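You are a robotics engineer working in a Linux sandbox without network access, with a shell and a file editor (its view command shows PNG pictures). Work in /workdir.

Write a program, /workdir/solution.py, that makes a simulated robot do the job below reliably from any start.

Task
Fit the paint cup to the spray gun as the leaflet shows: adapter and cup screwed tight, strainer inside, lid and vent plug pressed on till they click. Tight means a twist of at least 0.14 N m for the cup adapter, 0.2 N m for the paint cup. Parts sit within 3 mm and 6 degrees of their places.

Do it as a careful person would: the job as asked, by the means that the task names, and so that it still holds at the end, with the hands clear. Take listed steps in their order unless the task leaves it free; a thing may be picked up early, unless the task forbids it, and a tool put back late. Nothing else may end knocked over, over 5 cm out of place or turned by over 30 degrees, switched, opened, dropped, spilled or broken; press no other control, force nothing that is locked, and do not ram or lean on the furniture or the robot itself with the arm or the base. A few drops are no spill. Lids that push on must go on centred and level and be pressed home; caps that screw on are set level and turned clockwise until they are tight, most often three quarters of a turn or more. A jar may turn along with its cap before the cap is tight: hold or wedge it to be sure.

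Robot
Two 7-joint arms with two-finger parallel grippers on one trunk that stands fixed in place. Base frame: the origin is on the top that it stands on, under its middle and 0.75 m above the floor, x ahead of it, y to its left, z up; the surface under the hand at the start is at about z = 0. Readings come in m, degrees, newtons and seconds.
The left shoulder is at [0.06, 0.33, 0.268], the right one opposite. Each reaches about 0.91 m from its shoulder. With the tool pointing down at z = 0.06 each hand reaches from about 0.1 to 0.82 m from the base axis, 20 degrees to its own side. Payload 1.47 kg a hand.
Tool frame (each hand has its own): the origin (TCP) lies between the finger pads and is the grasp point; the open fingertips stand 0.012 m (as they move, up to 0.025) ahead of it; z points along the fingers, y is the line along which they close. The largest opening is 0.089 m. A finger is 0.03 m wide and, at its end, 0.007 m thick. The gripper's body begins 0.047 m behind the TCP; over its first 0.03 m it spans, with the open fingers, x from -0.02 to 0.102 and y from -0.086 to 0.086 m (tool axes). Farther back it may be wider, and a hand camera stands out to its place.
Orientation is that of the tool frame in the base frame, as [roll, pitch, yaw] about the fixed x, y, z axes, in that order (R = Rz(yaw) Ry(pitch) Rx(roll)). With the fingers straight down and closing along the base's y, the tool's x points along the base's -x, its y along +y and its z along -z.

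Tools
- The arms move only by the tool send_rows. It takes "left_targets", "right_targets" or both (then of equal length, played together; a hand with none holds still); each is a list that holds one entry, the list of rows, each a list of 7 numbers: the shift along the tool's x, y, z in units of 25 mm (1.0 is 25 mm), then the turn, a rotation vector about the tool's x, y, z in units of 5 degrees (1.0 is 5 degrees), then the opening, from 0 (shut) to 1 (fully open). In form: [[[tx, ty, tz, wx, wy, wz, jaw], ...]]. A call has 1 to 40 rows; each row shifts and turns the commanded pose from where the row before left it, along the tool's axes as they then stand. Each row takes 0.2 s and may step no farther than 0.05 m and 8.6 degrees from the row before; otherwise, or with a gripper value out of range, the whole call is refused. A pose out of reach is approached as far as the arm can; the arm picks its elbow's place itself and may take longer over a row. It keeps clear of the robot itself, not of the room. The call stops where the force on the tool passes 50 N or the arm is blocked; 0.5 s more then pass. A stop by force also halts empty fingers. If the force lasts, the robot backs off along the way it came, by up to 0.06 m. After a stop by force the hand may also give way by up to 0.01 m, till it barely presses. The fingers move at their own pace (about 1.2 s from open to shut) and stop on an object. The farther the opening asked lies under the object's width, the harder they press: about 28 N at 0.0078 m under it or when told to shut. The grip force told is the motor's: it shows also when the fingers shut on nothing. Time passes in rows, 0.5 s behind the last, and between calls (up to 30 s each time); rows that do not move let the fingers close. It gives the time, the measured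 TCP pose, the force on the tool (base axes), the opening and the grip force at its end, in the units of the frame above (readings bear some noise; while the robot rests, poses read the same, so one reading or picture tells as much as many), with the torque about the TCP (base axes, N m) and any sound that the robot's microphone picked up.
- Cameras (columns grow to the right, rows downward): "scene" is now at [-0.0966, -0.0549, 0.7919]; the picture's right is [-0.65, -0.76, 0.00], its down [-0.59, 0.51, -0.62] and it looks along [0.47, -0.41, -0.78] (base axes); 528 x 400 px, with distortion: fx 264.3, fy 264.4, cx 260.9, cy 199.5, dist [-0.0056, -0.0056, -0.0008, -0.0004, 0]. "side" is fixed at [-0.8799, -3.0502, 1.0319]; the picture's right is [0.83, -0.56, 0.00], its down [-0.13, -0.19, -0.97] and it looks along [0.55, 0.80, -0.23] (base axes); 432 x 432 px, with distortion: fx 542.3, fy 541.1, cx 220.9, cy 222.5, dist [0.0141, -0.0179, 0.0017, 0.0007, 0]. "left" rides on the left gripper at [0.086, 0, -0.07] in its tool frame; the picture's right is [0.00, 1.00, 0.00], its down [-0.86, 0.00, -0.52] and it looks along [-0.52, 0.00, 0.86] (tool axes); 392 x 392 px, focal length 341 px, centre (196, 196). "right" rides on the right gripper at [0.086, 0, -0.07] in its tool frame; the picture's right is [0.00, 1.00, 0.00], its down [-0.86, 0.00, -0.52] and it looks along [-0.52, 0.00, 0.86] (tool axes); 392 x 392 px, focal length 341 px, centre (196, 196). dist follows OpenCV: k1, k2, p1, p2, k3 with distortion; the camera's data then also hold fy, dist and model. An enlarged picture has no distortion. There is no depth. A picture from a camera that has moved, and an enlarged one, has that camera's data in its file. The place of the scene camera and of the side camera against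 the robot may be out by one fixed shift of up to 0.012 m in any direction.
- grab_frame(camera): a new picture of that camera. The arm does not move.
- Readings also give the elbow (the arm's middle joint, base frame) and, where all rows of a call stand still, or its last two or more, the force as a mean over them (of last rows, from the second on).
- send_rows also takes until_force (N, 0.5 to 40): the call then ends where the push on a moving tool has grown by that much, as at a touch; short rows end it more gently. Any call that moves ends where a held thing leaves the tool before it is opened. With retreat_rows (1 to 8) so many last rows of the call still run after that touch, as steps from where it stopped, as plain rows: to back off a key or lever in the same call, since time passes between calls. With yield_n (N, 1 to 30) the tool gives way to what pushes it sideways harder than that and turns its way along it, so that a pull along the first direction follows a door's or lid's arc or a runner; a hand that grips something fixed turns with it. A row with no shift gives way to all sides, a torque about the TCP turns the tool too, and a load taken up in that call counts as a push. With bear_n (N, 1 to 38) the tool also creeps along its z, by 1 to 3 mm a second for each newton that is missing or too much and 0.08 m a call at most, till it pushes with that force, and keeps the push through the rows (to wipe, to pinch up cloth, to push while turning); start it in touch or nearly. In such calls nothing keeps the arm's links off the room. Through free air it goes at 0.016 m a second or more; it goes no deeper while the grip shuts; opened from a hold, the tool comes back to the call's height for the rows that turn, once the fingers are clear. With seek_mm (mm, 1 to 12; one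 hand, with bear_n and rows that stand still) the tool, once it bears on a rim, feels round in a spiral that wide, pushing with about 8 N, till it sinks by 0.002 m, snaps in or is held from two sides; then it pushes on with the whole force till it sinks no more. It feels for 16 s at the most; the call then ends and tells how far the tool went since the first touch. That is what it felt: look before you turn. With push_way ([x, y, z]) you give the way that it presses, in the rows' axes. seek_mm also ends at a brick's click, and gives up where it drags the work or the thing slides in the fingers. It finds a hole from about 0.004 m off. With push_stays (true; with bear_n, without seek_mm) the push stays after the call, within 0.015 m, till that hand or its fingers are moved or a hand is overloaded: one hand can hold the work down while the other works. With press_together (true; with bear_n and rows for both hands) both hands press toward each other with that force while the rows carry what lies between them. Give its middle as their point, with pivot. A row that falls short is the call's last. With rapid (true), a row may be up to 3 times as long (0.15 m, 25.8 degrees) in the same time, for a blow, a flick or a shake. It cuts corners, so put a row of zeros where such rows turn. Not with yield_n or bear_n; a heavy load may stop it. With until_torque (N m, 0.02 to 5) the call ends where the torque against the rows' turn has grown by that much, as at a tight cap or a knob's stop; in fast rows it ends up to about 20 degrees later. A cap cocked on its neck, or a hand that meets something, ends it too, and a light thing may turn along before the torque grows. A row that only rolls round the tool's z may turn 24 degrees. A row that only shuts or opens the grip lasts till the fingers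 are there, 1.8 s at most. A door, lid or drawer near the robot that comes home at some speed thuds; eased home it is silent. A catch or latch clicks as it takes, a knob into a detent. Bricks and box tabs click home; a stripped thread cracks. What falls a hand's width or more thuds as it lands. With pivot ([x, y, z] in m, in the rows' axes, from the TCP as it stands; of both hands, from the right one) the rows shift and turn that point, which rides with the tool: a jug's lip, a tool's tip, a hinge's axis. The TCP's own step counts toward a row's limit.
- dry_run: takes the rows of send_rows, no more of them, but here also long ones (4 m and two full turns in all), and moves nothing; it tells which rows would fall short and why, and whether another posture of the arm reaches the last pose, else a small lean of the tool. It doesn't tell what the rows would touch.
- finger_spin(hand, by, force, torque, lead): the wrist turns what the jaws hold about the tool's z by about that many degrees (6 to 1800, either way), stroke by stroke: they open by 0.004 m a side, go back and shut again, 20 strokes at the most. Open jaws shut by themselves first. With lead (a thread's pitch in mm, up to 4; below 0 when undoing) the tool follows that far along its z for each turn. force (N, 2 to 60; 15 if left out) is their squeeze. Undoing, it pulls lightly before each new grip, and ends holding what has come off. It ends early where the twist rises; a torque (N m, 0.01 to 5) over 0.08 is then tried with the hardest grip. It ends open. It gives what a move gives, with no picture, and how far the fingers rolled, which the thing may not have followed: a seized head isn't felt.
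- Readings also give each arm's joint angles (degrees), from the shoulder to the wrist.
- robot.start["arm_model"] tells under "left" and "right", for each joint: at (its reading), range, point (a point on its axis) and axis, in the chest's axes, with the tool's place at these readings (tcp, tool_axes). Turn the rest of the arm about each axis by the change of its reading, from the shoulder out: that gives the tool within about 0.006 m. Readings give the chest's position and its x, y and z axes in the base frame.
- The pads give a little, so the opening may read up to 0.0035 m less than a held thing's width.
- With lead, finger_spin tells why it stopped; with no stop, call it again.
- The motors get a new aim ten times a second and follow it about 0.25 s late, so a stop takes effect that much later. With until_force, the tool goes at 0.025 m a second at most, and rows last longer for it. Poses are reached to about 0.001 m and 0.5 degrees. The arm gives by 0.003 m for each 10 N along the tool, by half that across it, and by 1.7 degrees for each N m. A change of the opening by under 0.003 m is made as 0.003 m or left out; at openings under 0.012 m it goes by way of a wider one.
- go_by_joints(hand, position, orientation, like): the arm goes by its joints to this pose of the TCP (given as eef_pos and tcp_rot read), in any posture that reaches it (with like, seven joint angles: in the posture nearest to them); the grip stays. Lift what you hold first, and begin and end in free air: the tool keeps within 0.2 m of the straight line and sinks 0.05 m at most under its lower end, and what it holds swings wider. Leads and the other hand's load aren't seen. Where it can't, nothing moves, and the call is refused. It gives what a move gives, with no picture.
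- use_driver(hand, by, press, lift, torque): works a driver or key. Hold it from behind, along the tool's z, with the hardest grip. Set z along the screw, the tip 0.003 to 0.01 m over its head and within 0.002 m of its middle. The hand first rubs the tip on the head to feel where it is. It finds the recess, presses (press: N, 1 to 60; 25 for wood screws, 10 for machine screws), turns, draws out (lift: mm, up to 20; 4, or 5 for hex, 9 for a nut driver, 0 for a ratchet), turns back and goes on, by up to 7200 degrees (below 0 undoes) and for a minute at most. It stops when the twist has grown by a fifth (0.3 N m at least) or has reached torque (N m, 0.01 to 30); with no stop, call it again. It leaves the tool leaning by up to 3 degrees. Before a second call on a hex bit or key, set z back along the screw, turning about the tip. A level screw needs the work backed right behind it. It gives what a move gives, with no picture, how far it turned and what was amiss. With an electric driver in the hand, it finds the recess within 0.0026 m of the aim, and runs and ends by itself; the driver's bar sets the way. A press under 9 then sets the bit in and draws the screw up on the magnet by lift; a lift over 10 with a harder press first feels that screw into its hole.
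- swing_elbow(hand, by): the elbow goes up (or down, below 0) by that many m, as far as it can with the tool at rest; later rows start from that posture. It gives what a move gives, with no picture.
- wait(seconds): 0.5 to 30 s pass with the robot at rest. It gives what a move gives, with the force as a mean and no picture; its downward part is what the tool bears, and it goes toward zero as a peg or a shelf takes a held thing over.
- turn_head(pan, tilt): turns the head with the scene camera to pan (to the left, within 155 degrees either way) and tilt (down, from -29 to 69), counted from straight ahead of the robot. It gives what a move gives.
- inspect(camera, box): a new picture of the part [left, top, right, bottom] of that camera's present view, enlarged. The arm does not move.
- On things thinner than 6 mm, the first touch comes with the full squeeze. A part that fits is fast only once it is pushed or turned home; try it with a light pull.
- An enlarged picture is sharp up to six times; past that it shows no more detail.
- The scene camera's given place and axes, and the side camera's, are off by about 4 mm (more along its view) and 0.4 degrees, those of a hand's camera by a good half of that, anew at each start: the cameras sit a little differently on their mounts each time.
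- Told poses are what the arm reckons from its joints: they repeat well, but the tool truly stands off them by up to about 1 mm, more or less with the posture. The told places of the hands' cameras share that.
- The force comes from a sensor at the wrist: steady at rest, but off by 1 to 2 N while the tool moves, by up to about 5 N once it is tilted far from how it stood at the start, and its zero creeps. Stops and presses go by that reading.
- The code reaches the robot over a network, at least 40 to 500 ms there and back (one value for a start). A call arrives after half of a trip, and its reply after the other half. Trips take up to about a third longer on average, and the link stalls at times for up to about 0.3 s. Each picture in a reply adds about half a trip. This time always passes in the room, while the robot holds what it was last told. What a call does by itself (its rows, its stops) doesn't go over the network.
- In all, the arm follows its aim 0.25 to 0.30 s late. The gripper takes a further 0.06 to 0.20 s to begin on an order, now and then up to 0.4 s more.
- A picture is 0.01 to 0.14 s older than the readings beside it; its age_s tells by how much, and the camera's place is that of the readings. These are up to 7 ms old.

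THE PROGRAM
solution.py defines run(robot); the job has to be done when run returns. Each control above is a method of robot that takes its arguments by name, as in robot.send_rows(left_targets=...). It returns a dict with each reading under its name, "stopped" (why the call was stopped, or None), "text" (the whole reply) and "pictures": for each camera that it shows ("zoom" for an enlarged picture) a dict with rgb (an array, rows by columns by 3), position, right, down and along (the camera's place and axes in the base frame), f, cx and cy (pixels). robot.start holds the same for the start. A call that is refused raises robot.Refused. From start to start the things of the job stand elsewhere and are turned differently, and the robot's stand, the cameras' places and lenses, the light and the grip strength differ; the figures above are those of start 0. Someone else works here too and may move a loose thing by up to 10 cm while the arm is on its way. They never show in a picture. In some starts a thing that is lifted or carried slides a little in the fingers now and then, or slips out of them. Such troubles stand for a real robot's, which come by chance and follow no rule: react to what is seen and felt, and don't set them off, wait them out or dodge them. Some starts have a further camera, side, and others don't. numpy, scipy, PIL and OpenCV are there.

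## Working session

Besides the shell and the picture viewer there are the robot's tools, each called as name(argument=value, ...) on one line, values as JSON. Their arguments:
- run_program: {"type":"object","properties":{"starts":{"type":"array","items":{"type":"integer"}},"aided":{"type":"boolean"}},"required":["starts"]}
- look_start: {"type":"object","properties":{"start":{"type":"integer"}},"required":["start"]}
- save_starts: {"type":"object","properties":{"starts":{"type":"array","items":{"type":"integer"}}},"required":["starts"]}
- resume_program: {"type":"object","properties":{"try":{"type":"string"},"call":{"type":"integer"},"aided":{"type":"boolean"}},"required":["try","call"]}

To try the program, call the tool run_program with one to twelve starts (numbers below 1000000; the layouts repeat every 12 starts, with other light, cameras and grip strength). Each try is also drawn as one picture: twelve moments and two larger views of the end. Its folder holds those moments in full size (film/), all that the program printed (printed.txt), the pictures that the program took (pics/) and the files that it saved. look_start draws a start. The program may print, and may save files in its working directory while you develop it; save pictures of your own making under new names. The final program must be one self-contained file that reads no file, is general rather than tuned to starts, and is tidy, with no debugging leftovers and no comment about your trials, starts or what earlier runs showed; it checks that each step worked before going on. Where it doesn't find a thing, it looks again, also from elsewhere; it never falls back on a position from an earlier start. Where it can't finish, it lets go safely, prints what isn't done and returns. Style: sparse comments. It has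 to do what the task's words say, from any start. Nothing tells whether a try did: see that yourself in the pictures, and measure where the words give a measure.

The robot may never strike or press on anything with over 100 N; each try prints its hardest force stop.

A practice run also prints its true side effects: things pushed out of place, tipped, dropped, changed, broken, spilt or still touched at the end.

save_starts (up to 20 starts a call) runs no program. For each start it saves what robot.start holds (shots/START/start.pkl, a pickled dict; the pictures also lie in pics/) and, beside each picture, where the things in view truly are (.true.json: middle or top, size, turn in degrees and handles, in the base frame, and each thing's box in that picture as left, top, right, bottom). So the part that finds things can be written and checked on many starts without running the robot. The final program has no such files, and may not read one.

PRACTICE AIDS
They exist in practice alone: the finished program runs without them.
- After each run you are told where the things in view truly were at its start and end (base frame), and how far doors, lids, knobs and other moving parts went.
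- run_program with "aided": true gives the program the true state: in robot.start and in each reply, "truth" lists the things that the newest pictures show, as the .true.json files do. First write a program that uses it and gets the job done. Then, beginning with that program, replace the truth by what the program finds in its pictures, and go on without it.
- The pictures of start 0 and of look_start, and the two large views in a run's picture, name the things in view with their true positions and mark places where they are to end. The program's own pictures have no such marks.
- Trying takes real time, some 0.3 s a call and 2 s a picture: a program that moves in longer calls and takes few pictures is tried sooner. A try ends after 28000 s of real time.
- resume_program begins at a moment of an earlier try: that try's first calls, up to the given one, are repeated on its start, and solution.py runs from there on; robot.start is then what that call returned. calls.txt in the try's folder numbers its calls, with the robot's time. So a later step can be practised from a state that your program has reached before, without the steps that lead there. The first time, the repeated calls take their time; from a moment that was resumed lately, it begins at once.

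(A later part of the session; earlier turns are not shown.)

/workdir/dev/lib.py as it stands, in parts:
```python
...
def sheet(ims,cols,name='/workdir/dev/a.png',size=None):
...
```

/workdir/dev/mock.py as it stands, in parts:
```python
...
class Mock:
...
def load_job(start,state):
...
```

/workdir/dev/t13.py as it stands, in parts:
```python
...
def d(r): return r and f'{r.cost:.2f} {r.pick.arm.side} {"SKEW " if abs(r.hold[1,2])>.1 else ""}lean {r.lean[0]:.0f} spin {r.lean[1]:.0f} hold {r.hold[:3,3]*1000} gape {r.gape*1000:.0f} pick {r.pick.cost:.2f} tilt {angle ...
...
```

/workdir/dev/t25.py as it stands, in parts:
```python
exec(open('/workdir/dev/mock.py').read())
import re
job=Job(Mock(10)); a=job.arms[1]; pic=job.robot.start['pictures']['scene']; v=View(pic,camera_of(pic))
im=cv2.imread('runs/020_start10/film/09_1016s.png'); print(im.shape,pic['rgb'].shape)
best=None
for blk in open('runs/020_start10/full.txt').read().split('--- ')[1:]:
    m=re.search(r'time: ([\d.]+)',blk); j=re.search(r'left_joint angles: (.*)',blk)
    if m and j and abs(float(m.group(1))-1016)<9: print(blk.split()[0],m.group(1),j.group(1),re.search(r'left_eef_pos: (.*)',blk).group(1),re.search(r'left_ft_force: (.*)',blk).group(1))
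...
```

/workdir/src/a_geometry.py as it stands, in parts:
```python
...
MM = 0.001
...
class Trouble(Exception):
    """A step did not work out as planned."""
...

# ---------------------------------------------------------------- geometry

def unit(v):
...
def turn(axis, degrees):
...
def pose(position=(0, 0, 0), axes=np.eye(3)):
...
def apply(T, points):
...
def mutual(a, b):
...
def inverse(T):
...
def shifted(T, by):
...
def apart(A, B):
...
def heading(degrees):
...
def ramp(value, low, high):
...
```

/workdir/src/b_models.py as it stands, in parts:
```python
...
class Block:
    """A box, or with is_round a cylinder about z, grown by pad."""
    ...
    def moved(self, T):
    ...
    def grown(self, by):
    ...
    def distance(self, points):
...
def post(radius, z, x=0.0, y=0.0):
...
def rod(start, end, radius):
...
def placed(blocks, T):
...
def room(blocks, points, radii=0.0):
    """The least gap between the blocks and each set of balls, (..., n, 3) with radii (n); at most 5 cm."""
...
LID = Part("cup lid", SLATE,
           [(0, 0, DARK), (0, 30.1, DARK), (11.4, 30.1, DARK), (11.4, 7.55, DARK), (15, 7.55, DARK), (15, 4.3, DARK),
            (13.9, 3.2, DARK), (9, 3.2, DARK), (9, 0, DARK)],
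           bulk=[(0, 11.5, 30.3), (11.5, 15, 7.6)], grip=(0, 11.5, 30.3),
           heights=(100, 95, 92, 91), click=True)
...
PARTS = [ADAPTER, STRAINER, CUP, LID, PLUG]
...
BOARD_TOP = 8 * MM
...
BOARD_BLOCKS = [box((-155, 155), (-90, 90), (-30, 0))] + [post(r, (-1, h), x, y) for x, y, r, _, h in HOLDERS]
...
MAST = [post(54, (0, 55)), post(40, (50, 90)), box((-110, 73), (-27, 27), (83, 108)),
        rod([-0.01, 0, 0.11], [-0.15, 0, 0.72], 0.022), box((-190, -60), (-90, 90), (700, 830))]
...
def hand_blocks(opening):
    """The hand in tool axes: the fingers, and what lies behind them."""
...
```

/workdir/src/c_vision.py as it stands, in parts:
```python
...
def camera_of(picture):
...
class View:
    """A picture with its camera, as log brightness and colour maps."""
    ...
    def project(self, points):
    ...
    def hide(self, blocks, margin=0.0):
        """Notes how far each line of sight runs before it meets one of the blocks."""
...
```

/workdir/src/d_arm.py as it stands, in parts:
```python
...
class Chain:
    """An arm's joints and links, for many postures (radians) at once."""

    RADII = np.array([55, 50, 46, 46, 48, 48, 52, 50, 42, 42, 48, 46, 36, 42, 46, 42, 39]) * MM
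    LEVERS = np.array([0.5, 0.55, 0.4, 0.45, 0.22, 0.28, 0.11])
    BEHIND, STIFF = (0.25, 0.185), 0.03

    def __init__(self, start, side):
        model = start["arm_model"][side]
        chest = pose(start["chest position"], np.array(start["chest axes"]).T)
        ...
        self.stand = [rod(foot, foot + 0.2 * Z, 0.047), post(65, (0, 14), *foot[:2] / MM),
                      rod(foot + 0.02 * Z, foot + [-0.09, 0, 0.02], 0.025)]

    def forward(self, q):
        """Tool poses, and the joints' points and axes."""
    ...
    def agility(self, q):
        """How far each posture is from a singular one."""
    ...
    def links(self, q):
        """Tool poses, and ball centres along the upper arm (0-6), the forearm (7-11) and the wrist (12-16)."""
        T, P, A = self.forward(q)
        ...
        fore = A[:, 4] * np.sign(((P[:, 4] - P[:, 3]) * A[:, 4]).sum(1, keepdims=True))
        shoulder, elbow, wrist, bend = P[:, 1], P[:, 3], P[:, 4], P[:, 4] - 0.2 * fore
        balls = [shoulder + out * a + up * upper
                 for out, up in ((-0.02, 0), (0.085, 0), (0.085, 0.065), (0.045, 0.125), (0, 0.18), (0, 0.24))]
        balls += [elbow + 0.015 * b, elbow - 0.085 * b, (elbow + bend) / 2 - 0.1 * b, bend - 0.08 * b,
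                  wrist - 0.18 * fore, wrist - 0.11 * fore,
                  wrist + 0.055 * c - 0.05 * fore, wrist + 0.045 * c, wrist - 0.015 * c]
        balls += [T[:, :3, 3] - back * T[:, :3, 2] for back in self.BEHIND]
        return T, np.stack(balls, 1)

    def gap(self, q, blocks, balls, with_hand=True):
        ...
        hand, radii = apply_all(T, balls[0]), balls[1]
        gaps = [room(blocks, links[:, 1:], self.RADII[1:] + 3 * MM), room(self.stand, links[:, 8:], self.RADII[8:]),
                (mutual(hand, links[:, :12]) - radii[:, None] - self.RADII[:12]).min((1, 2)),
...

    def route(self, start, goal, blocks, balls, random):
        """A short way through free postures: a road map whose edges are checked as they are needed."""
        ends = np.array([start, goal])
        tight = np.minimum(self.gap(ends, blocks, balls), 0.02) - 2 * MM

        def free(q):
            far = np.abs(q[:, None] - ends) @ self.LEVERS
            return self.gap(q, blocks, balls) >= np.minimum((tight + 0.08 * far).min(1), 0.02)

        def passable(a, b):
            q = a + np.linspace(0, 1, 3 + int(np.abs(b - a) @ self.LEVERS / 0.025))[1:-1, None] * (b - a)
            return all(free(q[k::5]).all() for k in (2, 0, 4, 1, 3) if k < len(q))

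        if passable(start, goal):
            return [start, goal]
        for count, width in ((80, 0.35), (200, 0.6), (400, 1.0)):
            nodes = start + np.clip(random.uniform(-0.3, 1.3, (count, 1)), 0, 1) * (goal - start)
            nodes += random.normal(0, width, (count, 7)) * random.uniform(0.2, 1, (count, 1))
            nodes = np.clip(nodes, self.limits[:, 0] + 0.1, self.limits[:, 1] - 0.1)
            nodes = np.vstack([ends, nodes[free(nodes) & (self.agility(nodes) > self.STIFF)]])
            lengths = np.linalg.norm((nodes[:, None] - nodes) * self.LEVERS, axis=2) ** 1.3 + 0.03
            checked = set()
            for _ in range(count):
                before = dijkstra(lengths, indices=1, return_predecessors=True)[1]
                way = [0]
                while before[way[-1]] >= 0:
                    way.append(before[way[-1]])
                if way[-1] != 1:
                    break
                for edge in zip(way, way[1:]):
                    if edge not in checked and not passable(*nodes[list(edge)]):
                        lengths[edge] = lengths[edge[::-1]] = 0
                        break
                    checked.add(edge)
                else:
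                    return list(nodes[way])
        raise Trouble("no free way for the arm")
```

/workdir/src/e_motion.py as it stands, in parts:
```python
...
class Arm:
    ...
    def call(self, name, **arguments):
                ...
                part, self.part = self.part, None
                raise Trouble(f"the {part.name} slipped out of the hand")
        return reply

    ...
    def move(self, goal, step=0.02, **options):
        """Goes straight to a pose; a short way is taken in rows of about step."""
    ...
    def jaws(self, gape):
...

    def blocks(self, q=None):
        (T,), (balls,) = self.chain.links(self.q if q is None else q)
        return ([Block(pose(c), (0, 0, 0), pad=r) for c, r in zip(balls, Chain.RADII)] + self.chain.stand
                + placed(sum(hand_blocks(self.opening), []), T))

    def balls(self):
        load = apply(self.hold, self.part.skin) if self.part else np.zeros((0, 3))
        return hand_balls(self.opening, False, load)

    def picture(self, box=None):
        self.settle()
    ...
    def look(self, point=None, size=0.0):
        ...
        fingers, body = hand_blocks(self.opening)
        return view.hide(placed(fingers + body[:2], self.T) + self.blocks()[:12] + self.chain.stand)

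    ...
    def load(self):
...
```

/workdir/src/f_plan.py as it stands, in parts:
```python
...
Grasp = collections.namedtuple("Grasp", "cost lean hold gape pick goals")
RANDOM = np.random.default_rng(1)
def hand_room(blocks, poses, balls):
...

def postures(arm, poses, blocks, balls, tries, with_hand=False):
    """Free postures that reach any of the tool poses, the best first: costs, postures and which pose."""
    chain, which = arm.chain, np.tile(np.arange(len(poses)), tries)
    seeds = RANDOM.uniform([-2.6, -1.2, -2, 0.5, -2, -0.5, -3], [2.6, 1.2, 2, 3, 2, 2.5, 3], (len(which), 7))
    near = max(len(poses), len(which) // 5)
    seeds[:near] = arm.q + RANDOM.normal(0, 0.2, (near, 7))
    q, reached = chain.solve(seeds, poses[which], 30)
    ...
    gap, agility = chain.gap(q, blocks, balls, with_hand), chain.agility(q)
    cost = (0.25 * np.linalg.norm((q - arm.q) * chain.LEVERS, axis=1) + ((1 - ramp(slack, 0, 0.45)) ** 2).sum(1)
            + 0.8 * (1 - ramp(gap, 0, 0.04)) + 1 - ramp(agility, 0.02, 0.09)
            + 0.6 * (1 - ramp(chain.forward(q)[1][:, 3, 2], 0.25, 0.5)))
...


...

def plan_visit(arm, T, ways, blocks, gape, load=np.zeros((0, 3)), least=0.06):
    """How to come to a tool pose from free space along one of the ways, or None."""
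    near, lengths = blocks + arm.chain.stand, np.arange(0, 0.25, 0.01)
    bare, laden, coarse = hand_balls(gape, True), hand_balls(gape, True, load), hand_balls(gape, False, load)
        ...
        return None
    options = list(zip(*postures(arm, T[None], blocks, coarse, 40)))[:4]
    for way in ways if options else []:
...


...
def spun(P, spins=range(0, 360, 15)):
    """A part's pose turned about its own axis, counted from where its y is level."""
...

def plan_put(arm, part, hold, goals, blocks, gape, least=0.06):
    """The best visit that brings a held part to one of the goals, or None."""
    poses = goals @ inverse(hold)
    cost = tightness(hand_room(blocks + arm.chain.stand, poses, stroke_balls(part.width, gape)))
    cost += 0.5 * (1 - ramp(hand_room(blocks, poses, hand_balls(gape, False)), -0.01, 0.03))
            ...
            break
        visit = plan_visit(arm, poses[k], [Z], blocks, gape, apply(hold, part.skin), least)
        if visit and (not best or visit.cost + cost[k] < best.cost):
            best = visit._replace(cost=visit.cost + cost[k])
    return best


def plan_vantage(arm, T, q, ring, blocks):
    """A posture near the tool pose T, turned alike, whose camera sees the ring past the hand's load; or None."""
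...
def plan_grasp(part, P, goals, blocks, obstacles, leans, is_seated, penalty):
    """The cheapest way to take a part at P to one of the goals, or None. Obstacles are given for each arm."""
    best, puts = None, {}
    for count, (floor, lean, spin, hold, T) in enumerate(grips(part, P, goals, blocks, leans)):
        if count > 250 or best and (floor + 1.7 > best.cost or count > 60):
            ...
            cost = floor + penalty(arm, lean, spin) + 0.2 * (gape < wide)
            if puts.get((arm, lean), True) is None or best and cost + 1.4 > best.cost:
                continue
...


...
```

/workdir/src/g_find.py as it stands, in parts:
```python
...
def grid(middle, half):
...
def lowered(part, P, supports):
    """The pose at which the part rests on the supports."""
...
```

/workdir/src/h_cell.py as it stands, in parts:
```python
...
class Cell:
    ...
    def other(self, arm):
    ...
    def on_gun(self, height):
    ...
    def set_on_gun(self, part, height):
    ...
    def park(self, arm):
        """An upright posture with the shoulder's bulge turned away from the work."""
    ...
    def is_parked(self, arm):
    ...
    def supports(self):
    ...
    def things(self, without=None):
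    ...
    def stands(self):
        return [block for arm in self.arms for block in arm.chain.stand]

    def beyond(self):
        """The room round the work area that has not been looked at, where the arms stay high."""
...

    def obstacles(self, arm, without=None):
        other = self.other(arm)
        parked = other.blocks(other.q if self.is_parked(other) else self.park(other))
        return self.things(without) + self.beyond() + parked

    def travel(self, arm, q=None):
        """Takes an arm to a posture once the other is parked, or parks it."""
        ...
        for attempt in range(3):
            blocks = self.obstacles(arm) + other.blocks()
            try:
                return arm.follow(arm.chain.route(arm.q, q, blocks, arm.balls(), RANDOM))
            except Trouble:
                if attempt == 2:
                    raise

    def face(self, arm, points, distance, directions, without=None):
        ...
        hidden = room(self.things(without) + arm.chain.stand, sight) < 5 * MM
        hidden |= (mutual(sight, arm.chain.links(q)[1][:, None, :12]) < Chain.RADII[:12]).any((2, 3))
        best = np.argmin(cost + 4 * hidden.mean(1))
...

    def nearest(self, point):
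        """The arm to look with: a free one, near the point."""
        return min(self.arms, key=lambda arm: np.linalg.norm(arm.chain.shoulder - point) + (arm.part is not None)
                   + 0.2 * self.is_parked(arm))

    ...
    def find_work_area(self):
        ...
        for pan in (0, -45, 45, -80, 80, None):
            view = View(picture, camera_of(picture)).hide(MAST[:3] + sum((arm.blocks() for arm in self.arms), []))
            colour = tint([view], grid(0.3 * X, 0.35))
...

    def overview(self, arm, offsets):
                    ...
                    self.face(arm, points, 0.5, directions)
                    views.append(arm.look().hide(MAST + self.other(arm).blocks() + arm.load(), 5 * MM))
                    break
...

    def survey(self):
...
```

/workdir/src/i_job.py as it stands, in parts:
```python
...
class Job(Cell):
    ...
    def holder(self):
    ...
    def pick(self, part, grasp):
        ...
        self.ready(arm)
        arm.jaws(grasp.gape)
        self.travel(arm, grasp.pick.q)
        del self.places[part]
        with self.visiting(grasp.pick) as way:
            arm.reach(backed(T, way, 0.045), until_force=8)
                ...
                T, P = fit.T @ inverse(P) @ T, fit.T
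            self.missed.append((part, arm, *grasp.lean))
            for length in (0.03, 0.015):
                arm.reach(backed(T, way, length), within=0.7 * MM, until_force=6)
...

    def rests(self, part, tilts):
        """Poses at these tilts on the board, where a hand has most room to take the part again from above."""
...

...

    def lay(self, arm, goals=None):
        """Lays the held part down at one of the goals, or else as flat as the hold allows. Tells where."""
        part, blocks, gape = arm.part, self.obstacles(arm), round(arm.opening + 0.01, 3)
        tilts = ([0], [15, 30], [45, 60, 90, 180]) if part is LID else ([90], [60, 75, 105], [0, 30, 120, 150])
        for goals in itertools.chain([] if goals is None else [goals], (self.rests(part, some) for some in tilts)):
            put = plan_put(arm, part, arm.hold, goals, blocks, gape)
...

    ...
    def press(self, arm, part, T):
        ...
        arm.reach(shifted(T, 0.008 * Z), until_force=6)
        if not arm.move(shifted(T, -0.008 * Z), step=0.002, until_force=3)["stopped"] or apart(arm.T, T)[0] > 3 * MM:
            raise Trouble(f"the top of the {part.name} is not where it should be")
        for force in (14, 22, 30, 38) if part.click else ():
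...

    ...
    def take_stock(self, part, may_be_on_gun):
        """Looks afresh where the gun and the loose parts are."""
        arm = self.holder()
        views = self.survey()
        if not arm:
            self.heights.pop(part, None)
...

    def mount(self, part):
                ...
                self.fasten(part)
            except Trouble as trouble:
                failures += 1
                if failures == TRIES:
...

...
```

View /workdir/dev/a.png

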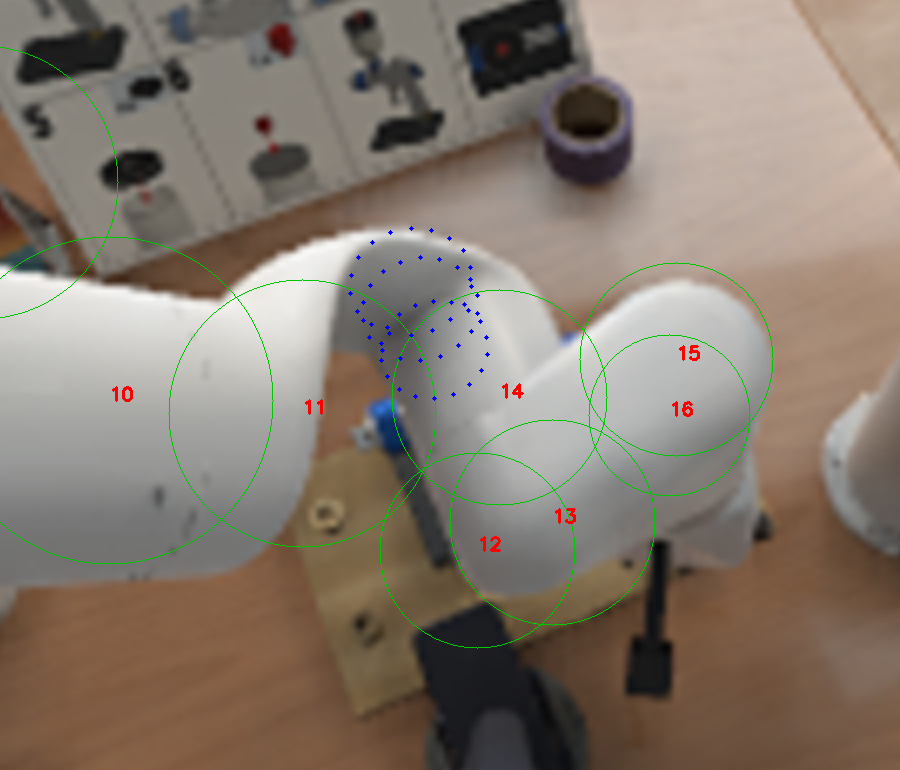

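```bash
cd /workdir && python - <<'E'
s=open('src/d_arm.py').read()
s=s.replace("""    RADII = np.array([55, 50, 46, 46, 48, 48, 52, 50, 42, 42, 48, 46, 36, 42, 46, 42, 39]) * MM""","""    RADII = np.array([55, 50, 46, 46, 48, 48, 52, 50, 42, 42, 48, 46, 34, 42, 42, 46, 42, 39]) * MM""")
s=s.replace("""                  wrist + 0.055 * c - 0.05 * fore, wrist + 0.045 * c, wrist - 0.015 * c]""","""                  wrist - 0.062 * c - 0.065 * fore, wrist - 0.058 * c, wrist - 0.005 * c, wrist + 0.045 * c]""")
s=s.replace("the wrist (12-16)","the wrist (12-17)")
open('src/d_arm.py','w').write(s)
E
cat > dev/t26.py <<'E'
exec(open('/workdir/dev/mock.py').read())
import re
ims=[]
for run in sorted(glob.glob('runs/020_start*')):
    n=int(run.split('start')[1]); job=Job(Mock(n)); pic=job.robot.start['pictures']['scene']; v=View(pic,camera_of(pic)); rec=[]
    for blk in open(run+'/full.txt').read().split('--- ')[1:]:
        m=re.search(r'time: ([\d.]+)',blk)
        if m and 'left_joint angles' in blk: rec.append((float(m.group(1)),*[np.radians(eval(re.search(s+r'_joint angles: (.*)',blk).group(1))) for s in('right','left')]))
    ts=np.array([r[0] for r in rec])
    for f in sorted(glob.glob(run+'/film/[01]*s.png'))[1:]:
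        t=float(f.split('_')[-1][:-5]); i,j=max(np.searchsorted(ts,t-.5)-1,0),min(np.searchsorted(ts,t+.5),len(ts)-1)
        for k,a in enumerate(job.arms):
            q=rec[i][1+k]
            if np.abs(q-rec[j][1+k])[:6].max()>.03: continue
            T,L=a.chain.links(q); P,A=a.chain.forward(q)[1:]; uv,d=v.project(L[0])
            side=abs(A[0,5]@unit(P[0,4]-v.eye)); along=abs(A[0,4]@unit(P[0,4]-v.eye))
            if not((uv[11:]>40)&(uv[11:]<v.size-40)).all(): continue
            im=cv2.imread(f); off=(np.array(im.shape[1::-1])-v.size)/2; s=340/(0.5*v.f/d[13]); c=(uv[[9,11,13,16]].mean(0)+off+.5)*s
            im=cv2.warpAffine(im,np.array([[s,0,170-c[0]],[0,s,170-c[1]]]),(340,340),flags=cv2.INTER_CUBIC)
            for b,(u,dd,r) in enumerate(zip(uv,d,Chain.RADII)):
                if b>5: cv2.circle(im,tuple(((u+off)*s+170-c).astype(int)),int(r*v.f/dd*s),(0,160,0) if b not in(12,13) else (0,0,255),1,cv2.LINE_AA)
            cv2.putText(im,f'{n} {a.side} {t:.0f}',(4,14),0,.5,(255,0,0)); ims.append((side+along*.7,n,a.side,im))
ims.sort(key=lambda x:x[0]); seen=set(); pick=[]
for c,n,sd,im in ims:
    if (n,sd) not in seen: seen.add((n,sd)); pick.append(im)
sheet(pick[:8],4)
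E
python dev/t26.py
```

```text
(no output)
```

View /workdir/dev/a.png

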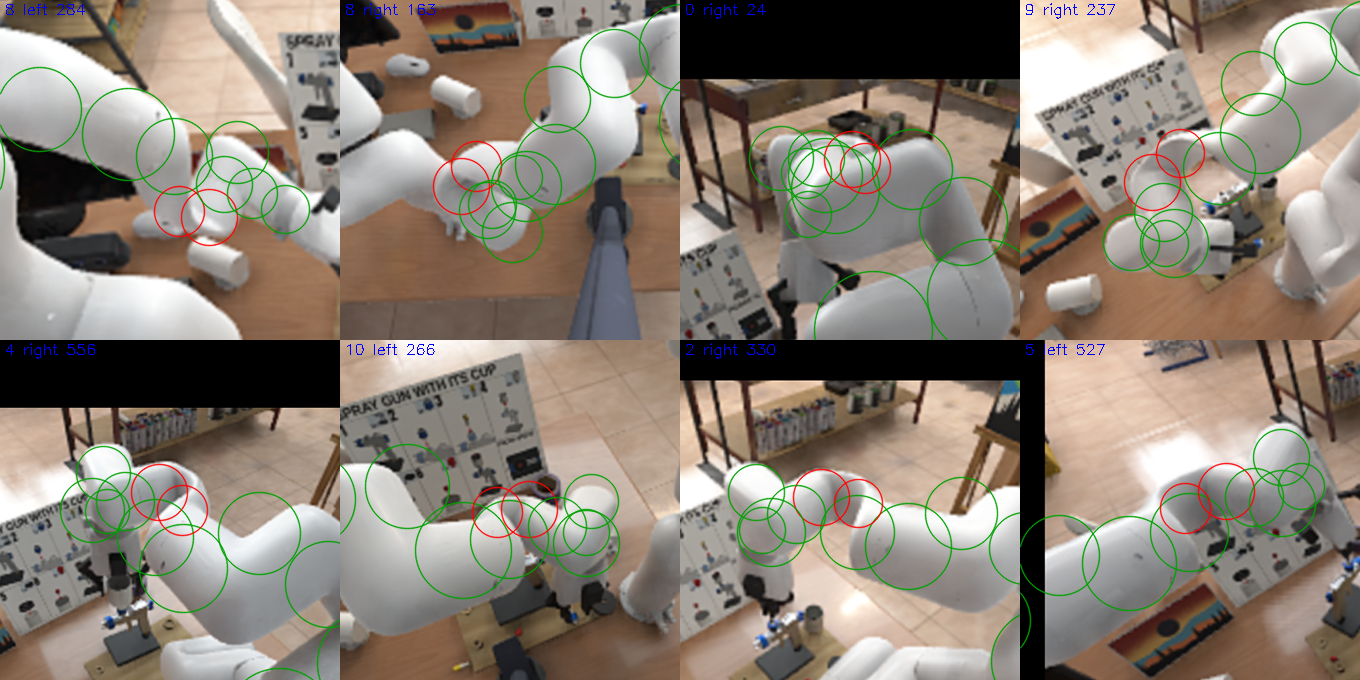

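```bash
cd /workdir && python - <<'E'
s=open('src/d_arm.py').read()
a=s.index("        balls += [elbow + 0.015 * b"); b=s.index("        balls += [T[:, :3, 3] - back")
s=s[:a]+"""        balls += [elbow + 0.015 * b, elbow - 0.085 * b, (elbow + bend) / 2 - 0.1 * b, bend - 0.08 * b]
        balls += [wrist + out * c - back * fore for out, back in ((0, 0.245), (0, 0.185), (0, 0.13), (-0.068, 0.065),
                                                                  (-0.062, 0), (-0.005, 0), (0.045, 0))]
"""+s[b:]
s=s.replace("[55, 50, 46, 46, 48, 48, 52, 50, 42, 42, 48, 46, 34, 42, 42, 46, 42, 39]","[55, 50, 46, 46, 48, 48, 52, 50, 42, 42, 46, 48, 46, 40, 44, 42, 44, 42, 39]")
s=s.replace("the forearm (7-11) and the wrist (12-17)","the forearm (7-12) and the wrist (13-18)")
open('src/d_arm.py','w').write(s)
s=open('dev/t26.py').read()
s=s.replace("s=340/(0.5*v.f/d[13]); c=(uv[[9,11,13,16]].mean(0)","s=340/(0.62*v.f/d[[2,6,10,14]].mean()); c=(uv[[0,4,6,10,14,17]].mean(0)").replace("if b>5:","if 1:").replace("not in(12,13)","not in(10,13,14)").replace("if not((uv[11:]>40)&(uv[11:]<v.size-40)).all(): continue","if not((uv>25)&(uv<v.size-25)).all(): continue").replace("side+along*.7","-np.ptp(uv,axis=0).prod()").replace("if (n,sd) not in seen: seen.add((n,sd))","if (n,sd) not in seen and (sd=='left' or len(pick)<5): seen.add((n,sd))")
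open('dev/t27.py','w').write(s)
E
python dev/t27.py
```

```text
(no output)
```

View /workdir/dev/a.png

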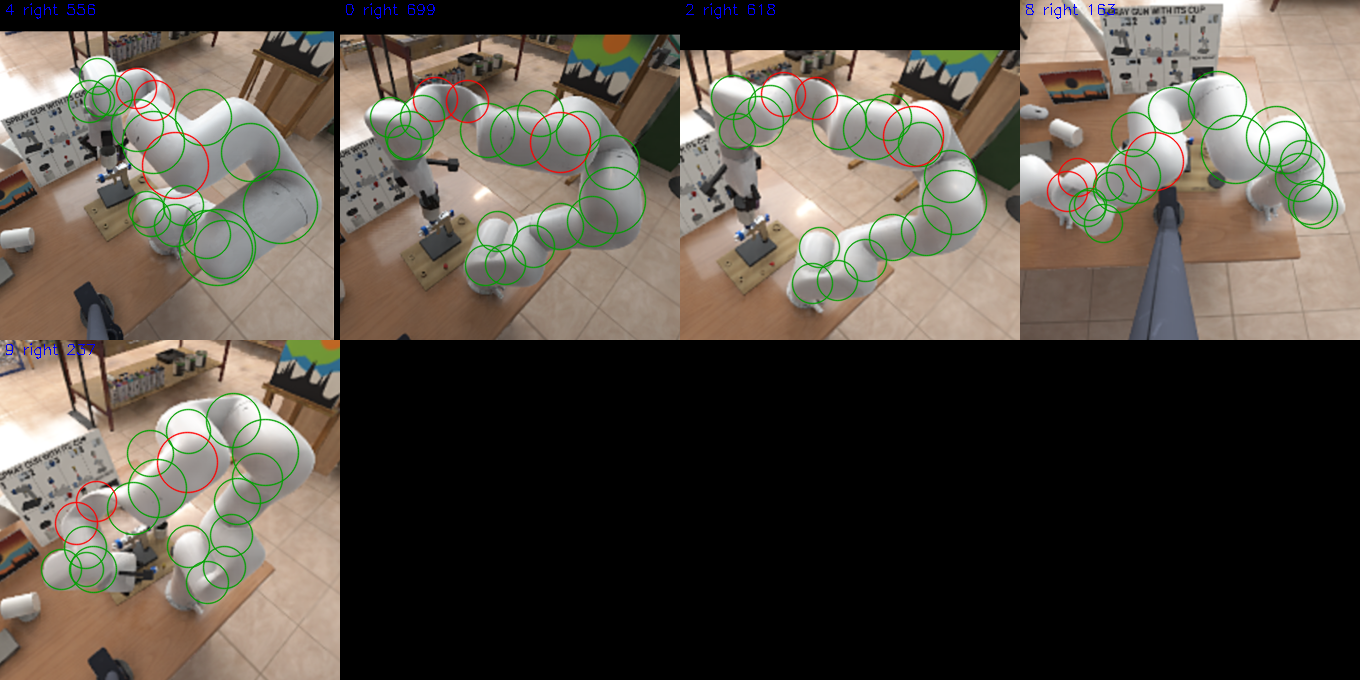

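```bash
cd /workdir
python - <<'E'
def edit(f,*pairs):
    s=open(f).read()
    for a,b in pairs:
        assert s.count(a)==1,(f,a,s.count(a)); s=s.replace(a,b)
    open(f,'w').write(s)
open('dev/ed.py','w').write('''def edit(f,*pairs):
    f='/workdir/src/'+[n for n in __import__('os').listdir('/workdir/src') if n.startswith(f+'_')][0]
    s=open(f).read()
    for p in pairs:
        if len(p)==3:
            assert s.count(p[0])==1,(f,p[0],s.count(p[0])); i=s.index(p[0]); j=s.index(p[1],i) if p[1] else len(s); s=s[:i]+p[2]+s[j:]
        else:
            assert s.count(p[0])==1,(f,p[0],s.count(p[0])); s=s.replace(*p)
    open(f,'w').write(s)
''')
exec(open('dev/ed.py').read())
edit('a',('''# ---------------------------------------------------------------- geometry''','''class Slip(Trouble):
    """The held part has left the hand."""


# ---------------------------------------------------------------- geometry'''))
edit('d',("P[:, 4] - 0.2 * fore","P[:, 4] - 0.25 * fore"),("bend - 0.08 * b]","bend - 0.065 * b]"),
("52, 50, 42, 42, 46","52, 50, 44, 44, 46"),
("    BEHIND, STIFF = (0.25, 0.185), 0.03\n","    BEHIND, STIFF = (0.25, 0.185), 0.03\n    # The robot keeps its own parts this far apart.\n    BERTH = 0.016\n"),
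("""                      rod(foot + 0.02 * Z, foot + [-0.09, 0, 0.02], 0.025)]
""","""                      rod(foot + 0.02 * Z, foot + [-0.09, 0, 0.02], 0.025)]
        self.berth = [self.stand[0].grown(0.021), post(82, (0, 95), *foot[:2] / MM), self.stand[2].grown(self.BERTH)]
"""),
("        gaps = [room(blocks, links[:, 1:]","    def route","""        gaps = [room(blocks, links[:, 1:], self.RADII[1:] + 4 * MM), room(self.berth, links[:, 8:], self.RADII[8:]),
                (mutual(hand, links[:, :13]) - radii[:, None] - self.RADII[:13]).min((1, 2)) - self.BERTH / 2,
                (mutual(links[:, 12:], links[:, :5]) - self.RADII[12:, None] - self.RADII[:5]).min((1, 2)) - self.BERTH]
        return np.min(gaps + ([room(blocks + self.berth, hand, radii)] if with_hand else []), 0)

    def climb(self, q, blocks, balls, random):
        \"\"\"Postures, a short step apart, that take the hand up out of a narrow place.\"\"\"
        way, floor = [q], min(self.gap(q, blocks, balls)[0], 4 * MM)
        while len(way) < 30:
            steps = way[-1] + 0.022 * unit(random.normal(0, 1, (120, 7))) / self.LEVERS
            steps = np.clip(steps, self.limits[:, 0] + 0.07, self.limits[:, 1] - 0.07)
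            gap, height = self.gap(steps, blocks, balls), self.forward(steps)[0][:, 2, 3]
            merit = np.minimum(height, 0.38) + 2 * np.minimum(gap, 0.04) + np.minimum(self.agility(steps), 0.05)
            best = np.argmax(merit - (gap < floor))
            if gap[best] < floor:
                break
            way.append(steps[best])
            if gap[best] > 0.03 and height[best] > 0.3:
                break
        return way

"""),
("    def route",None,'''    def route(self, start, goal, blocks, balls, random):
        """A short way through free postures: a road map whose edges are checked as they are needed."""
        def free(q):
            far = np.abs(q[:, None] - anchors) @ self.LEVERS
            return self.gap(q, blocks, balls) >= np.minimum((tight + 0.08 * far).min(1), 0.02)

        def passable(a, b):
            q = a + np.linspace(0, 1, 3 + int(np.abs(b - a) @ self.LEVERS / 0.025))[1:-1, None] * (b - a)
            return all(free(q[k::5]).all() for k in (2, 0, 4, 1, 3) if k < len(q))

        out, back = [start], [goal]
        for count, width in ((0, 0), (100, 0.3), (120, 0.35), (250, 0.6), (400, 1.0)):
            if count > 100:
                out, back = (self.climb(q, blocks, balls, random) for q in (start, goal))
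            anchors = np.array([start, goal] + out[1:] + back[1:])
            tight = np.minimum(self.gap(anchors, blocks, balls), 0.02) - 3 * MM
            nodes = out[-1] + np.clip(random.uniform(-0.3, 1.3, (count + 1, 1)), 0, 1) * (back[-1] - out[-1])
            nodes += random.normal(0, width, (count + 1, 7)) * random.uniform(0.2, 1, (count + 1, 1))
            nodes = np.clip(nodes, self.limits[:, 0] + 0.1, self.limits[:, 1] - 0.1)
            nodes = np.vstack([anchors, nodes[free(nodes) & (self.agility(nodes) > self.STIFF)]])
            lengths = np.linalg.norm((nodes[:, None] - nodes) * self.LEVERS, axis=2) ** 1.3 + 0.03
            lengths[0, 1] = lengths[1, 0] = 0 if count else 0.01
            unchecked, doubt = lengths > 0, np.zeros(len(nodes))
            for _ in range(2 * count + 1):
                weights = lengths * (1 + unchecked * (doubt[:, None] + doubt))
                before = dijkstra(weights, indices=1, return_predecessors=True)[1]
                way = [0]
                while before[way[-1]] >= 0:
                    way.append(before[way[-1]])
                if way[-1] != 1:
                    break
                for a, b in zip(way, way[1:]):
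                    if unchecked[a, b] and not passable(nodes[a], nodes[b]):
                        lengths[a, b] = lengths[b, a] = 0
                        doubt[[a, b]] += 0.04
                        break
                    unchecked[a, b] = unchecked[b, a] = False
                else:
                    return list(nodes[way])
        raise Trouble("no free way for the arm")


'''))
edit('e',('raise Trouble(f"the {part.name} slipped','raise Slip(f"the {part.name} slipped'),
("    def blocks(self, q=None):","    def balls",'''    def blocks(self, q=None):
        """The arm's links, and then its hand."""
        (T,), (balls,) = self.chain.links(self.q if q is None else q)
        return ([Block(pose(c), (0, 0, 0), pad=r) for c, r in zip(balls, Chain.RADII)]
                + placed(sum(hand_blocks(self.opening), []), T))

    def berth(self, q=None):
        return [block.grown(Chain.BERTH - 3 * MM) for block in self.blocks(q)] + self.chain.berth

'''),("self.blocks()[:12] + self.chain.stand","self.blocks()[:13] + self.chain.stand"))
edit('f',("def postures(arm, poses, blocks, balls, tries, with_hand=False):","def postures(arm, poses, blocks, balls, tries, with_hand=False, origin=None):"),
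("    chain, which = arm.chain,","    origin = arm.q if origin is None else origin\n    chain, which = arm.chain,"),
("seeds[:near] = arm.q +","seeds[:near] = origin +"),
("    cost = (0.25 * np.linalg.norm((q - arm.q) * chain.LEVERS, axis=1) + ((1 - ramp(slack, 0, 0.45)) ** 2).sum(1)\n",
 "    cost = ((0.25 if origin is arm.q and not arm.part else 0.7) * np.linalg.norm((q - origin) * chain.LEVERS, axis=1)\n            + ((1 - ramp(slack, 0, 0.45)) ** 2).sum(1) + 0.4 * (q[:, 5] < 0)\n"),
("load=np.zeros((0, 3)), least=0.06):","load, least=0.06, origin=None):"),
("near, lengths = blocks + arm.chain.stand,","near, lengths = blocks + arm.chain.berth,"),
("blocks, coarse, 40)))[:4]","blocks, coarse, 40, origin=origin)))[:4]"),
("def plan_put(arm, part, hold, goals, blocks, gape, least=0.06):","def plan_put(arm, part, hold, goals, blocks, gape, least=0.06, origin=None):"),
("hand_room(blocks + arm.chain.stand, poses","hand_room(blocks + arm.chain.berth, poses"),
("apply(hold, part.skin), least)","apply(hold, part.skin), least, origin)"),
("    best, puts = None, {}\n","    best, puts = None, collections.defaultdict(lambda: 0.7)\n"),
("            if puts.get((arm, lean), True) is None","    return best\n\n\ndef any_grip","""            limit = best.cost if best else np.inf
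            if cost + 0.7 + puts[arm, lean] >= limit:
                continue
            pick = plan_visit(arm, T, ways, near, gape, apply(hold, part.skin))
            if pick and cost + pick.cost + puts[arm, lean] < limit:
                put = plan_put(arm, part, hold, goals, near, part.width + 0.01, origin=pick.q)
                puts[arm, lean] = put.cost - 0.3 if put else np.inf
                if put and cost + pick.cost + put.cost < limit:
                    best = Grasp(cost + pick.cost + put.cost, (lean, spin), hold, gape, pick, goals)
"""))
edit('h',("for block in arm.chain.stand]\n\n    def beyond","for block in arm.chain.berth]\n\n    def beyond"),
("""        parked = other.blocks(other.q if self.is_parked(other) else self.park(other))
        return self.things(without) + self.beyond() + parked
""","""        return self.things(without) + self.beyond() + other.berth(None if self.is_parked(other) else self.park(other))
"""),
("self.obstacles(arm) + other.blocks()\n","self.obstacles(arm)\n"),
("""            except Trouble:
                if attempt == 2:""","""            except Trouble as trouble:
                if attempt == 2 or isinstance(trouble, Slip):"""),
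("[:, None, :12]) < Chain.RADII[:12])","[:, None, :13]) < Chain.RADII[:13])"),
("""        \"\"\"The arm to look with: a free one, near the point.\"\"\"
        return min(self.arms, key=lambda arm: np.linalg.norm(arm.chain.shoulder - point) + (arm.part is not None)
""","""        \"\"\"The arm to look with: the one near the point, unless the other would have to be parked with a load.\"\"\"
        return min(self.arms, key=lambda arm: np.linalg.norm(arm.chain.shoulder - point) + (arm.part is None)
"""),
("hide(MAST[:3] + sum((arm.blocks() for arm in self.arms), []))","hide(MAST[:3] + self.bodies(*self.arms))"),
("hide(MAST + self.other(arm).blocks() + arm.load(), 5 * MM)","hide(MAST + self.bodies(self.other(arm)) + arm.load(), 5 * MM)"),
("    def beyond(self):","""    @staticmethod
    def bodies(*arms):
        return [block for arm in arms for block in arm.blocks() + arm.chain.stand]

    def beyond(self):"""))
edit('i',("""        arm = self.holder()
        views = self.survey()
        if not arm:""","""        views = self.survey()
        if not self.holder():"""),
("""            self.missed.append((part, arm, *grasp.lean))
""",""),
("""        arm.jaws(grasp.gape)
        self.travel(arm, grasp.pick.q)
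""","""        arm.jaws(grasp.gape)
        self.missed.append((part, arm, *grasp.lean))
        self.travel(arm, grasp.pick.q)
"""),
("    def rests(self","    def lay(self",'''    def rests(self, part, tilts, slack=0.03):
        """Poses at these tilts on or beside the board, where a hand has most room to take the part again."""
        def away(blocks, points):
            return np.min([block.distance(points) for block in blocks], 0)

        points = apply(self.board, grid(np.zeros(3), 0.23)[::4, ::4].reshape(-1, 3) * [1, 0.65, 0])
        board, near = BOARD_BLOCKS[0].moved(self.board), self.things(part) + self.beyond() + self.stands()
        low = [block for block in near if block.T[2, 3] > BOARD_TOP]
        tall = [block for block in low if block.T[2, 3] > 0.04] + [block.grown(0.03) for block in self.stands()]
        edge = (np.abs(apply(inverse(self.board), points)) - board.half)[:, :2].max(1)
        spare = np.minimum(away(low, points + 5 * MM * Z), np.maximum(edge, 0.01 - edge))
        cramped = np.maximum(np.hypot(part.shape.height / 2 + 0.02, part.width / 2 + 0.02) - spare, 0)
        free = np.min([away(tall, points + height * Z) for height in (0.1, 0.25)], 0).clip(0, 0.13) - 6 * cramped
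        poses, best = [], free.max()
        while free.max() > best - slack and len(poses) < 2000 * slack:
            spot = points[free.argmax()]
            free[np.linalg.norm(points - spot, axis=1) < 0.07] = -9
            yaws = sorted(range(0, 360, 30), key=lambda yaw: -away(tall, spot + 0.09 * heading(yaw) + 0.1 * Z))
            for tilt, yaw, spin in itertools.product(tilts, yaws[:12 if part is LID else 8], (0, 180)):
                axes = turn(Z, yaw) @ turn(Y, tilt) @ turn(Z, spin)
                poses.append(lowered(part, pose(spot + 0.07 * Z - axes @ part.shape.middle, axes), self.supports()))
        return np.array(poses)

'''),
("(self.rests(part, some) for some in tilts)):","(self.rests(part, some, slack) for some in tilts for slack in (0.03, 0.15))):"),
("""        if not arm.move(shifted(T, -0.008 * Z), step=0.002, until_force=3)["stopped"] or apart(arm.T, T)[0] > 3 * MM:
""","""        touched = arm.move(shifted(T, -0.008 * Z), step=0.002, until_force=3)["stopped"]
        if not touched or apart(arm.T, T)[0] > (4.5 if part.click else 3) * MM:
"""))
E
cat > dev/t28.py <<'E'
__name__='x'; exec(open('/workdir/dev/t13.py').read())
def full(job,part):
    for k in range(4):
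        t=time.time(); g=job.plan(part,spun(job.on_gun(part.rest)),MOUNTING_LEANS); direct=bool(g)
        g=g or job.plan_relay(part); t1=time.time()
        if not g: print(part.name[-7:],'NONE',f'{t1-t:.0f}s'); return
        arm=g.pick.arm; arm.opening=g.gape; msg=''
        for a in job.arms: a.q=job.park(a)
        try:
            w1=arm.chain.route(arm.q,g.pick.q,job.obstacles(arm),arm.balls(),RANDOM); t2=time.time()
            P=job.places.pop(part); arm.q=g.pick.q; arm.part,arm.hold=part,g.hold; arm.opening=part.width
            put=plan_put(arm,part,g.hold,g.goals,job.obstacles(arm),g.gape if not direct else part.width+.01)
            w=arm.chain.route(arm.q,put.q,job.obstacles(arm),arm.balls(),RANDOM); arm.q=put.q
            msg=f'way {len(w1)} {t2-t1:.0f}s carry {len(w)} {(np.abs(np.diff(w,axis=0))@Chain.LEVERS).sum():.2f} top {arm.chain.forward(np.array(w))[0][:,2,3].max():.2f} {time.time()-t2:.0f}s'
        except Trouble as e: print(part.name[-7:],d(g),'TROUBLE',e); arm.part=None; job.places.pop(part,None); return
        arm.part=None
        print(part.name[-7:],'' if direct else 'RELAY',f'{g.cost:.1f} {arm.side[0]} {"SKEW " if abs(g.hold[1,2])>.1 else ""}{g.lean[0]:.0f} {t1-t:.0f}s',msg,'' if direct else ((inverse(job.board)@put.T@g.hold)[:2,3]*1000).round(),flush=True)
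        if direct: return
        job.places[part]=put.T@g.hold
for f in sys.argv[2:]:
    for run in sorted(glob.glob(f'runs/{f}')):
        n=int(run.split('start')[1]); st=sorted(glob.glob(run+'/s[0-9]*.pkl'),key=lambda s:int(s.split('/s')[-1][:-4]))[0]
        job=load_job(n,st); print('==',run)
        for k,part in enumerate(PARTS):
            if part not in job.places: print('missing',part.name); continue
            if str(k) in sys.argv[1]: full(job,part)
            job.fitted.append(part); job.set_on_gun(part,part.seat)
E
(python dev/t28.py 04 020_start7 020_start9 > /tmp/o1 2>&1 &  python dev/t28.py 04 020_start2 020_start4 020_start11 > /tmp/o2 2>&1; wait); cat /tmp/o1 /tmp/o2 | cut -c1-200
```

```text
== runs/020_start7
adapter RELAY 1.2 l SKEW 20 7s way 7 3s carry 4 2.57 top 0.44 2s [-177.  166.]
adapter  2.7 l 60 1s way 4 1s carry 5 1.58 top 0.28 1s 
nt plug  2.6 l 60 0s way 6 0s carry 4 1.05 top 0.37 1s 
== runs/020_start9
adapter RELAY 3.8 l -105 3s way 6 2s carry 4 0.97 top 0.22 1s [-200.   91.]
adapter  2.5 l 90 1s way 5 1s carry 5 1.65 top 0.36 0s 
nt plug RELAY 2.5 l -90 1s way 6 3s carry 3 1.09 top 0.17 0s [-196.   93.]
nt plug  3.1 l 90 1s way 5 0s carry 4 1.69 top 0.36 1s 
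== runs/020_start2
adapter  3.0 r 60 0s way 2 0s carry 4 0.99 top 0.25 0s 
nt plug  7.7 r -90 1s way 11 3s carry 10 3.56 top 0.55 3s 
== runs/020_start4
adapter  3.3 r 60 1s way 2 0s carry 3 0.96 top 0.26 0s 
nt plug RELAY 2.4 l SKEW -11 12s way 4 0s carry 4 1.00 top 0.24 0s [-192.  -80.]
nt plug  3.3 l 90 1s way 5 2s carry 6 1.85 top 0.43 1s 
== runs/020_start11
adapter RELAY 3.1 l 90 4s way 6 4s carry 4 1.36 top 0.17 1s [-199.  136.]
adapter  2.4 l 90 1s way 5 1s carry 4 1.41 top 0.26 0s 
nt plug  7.4 r 90 1s way 7 5s carry 5 3.74 top 0.60 2s 
```

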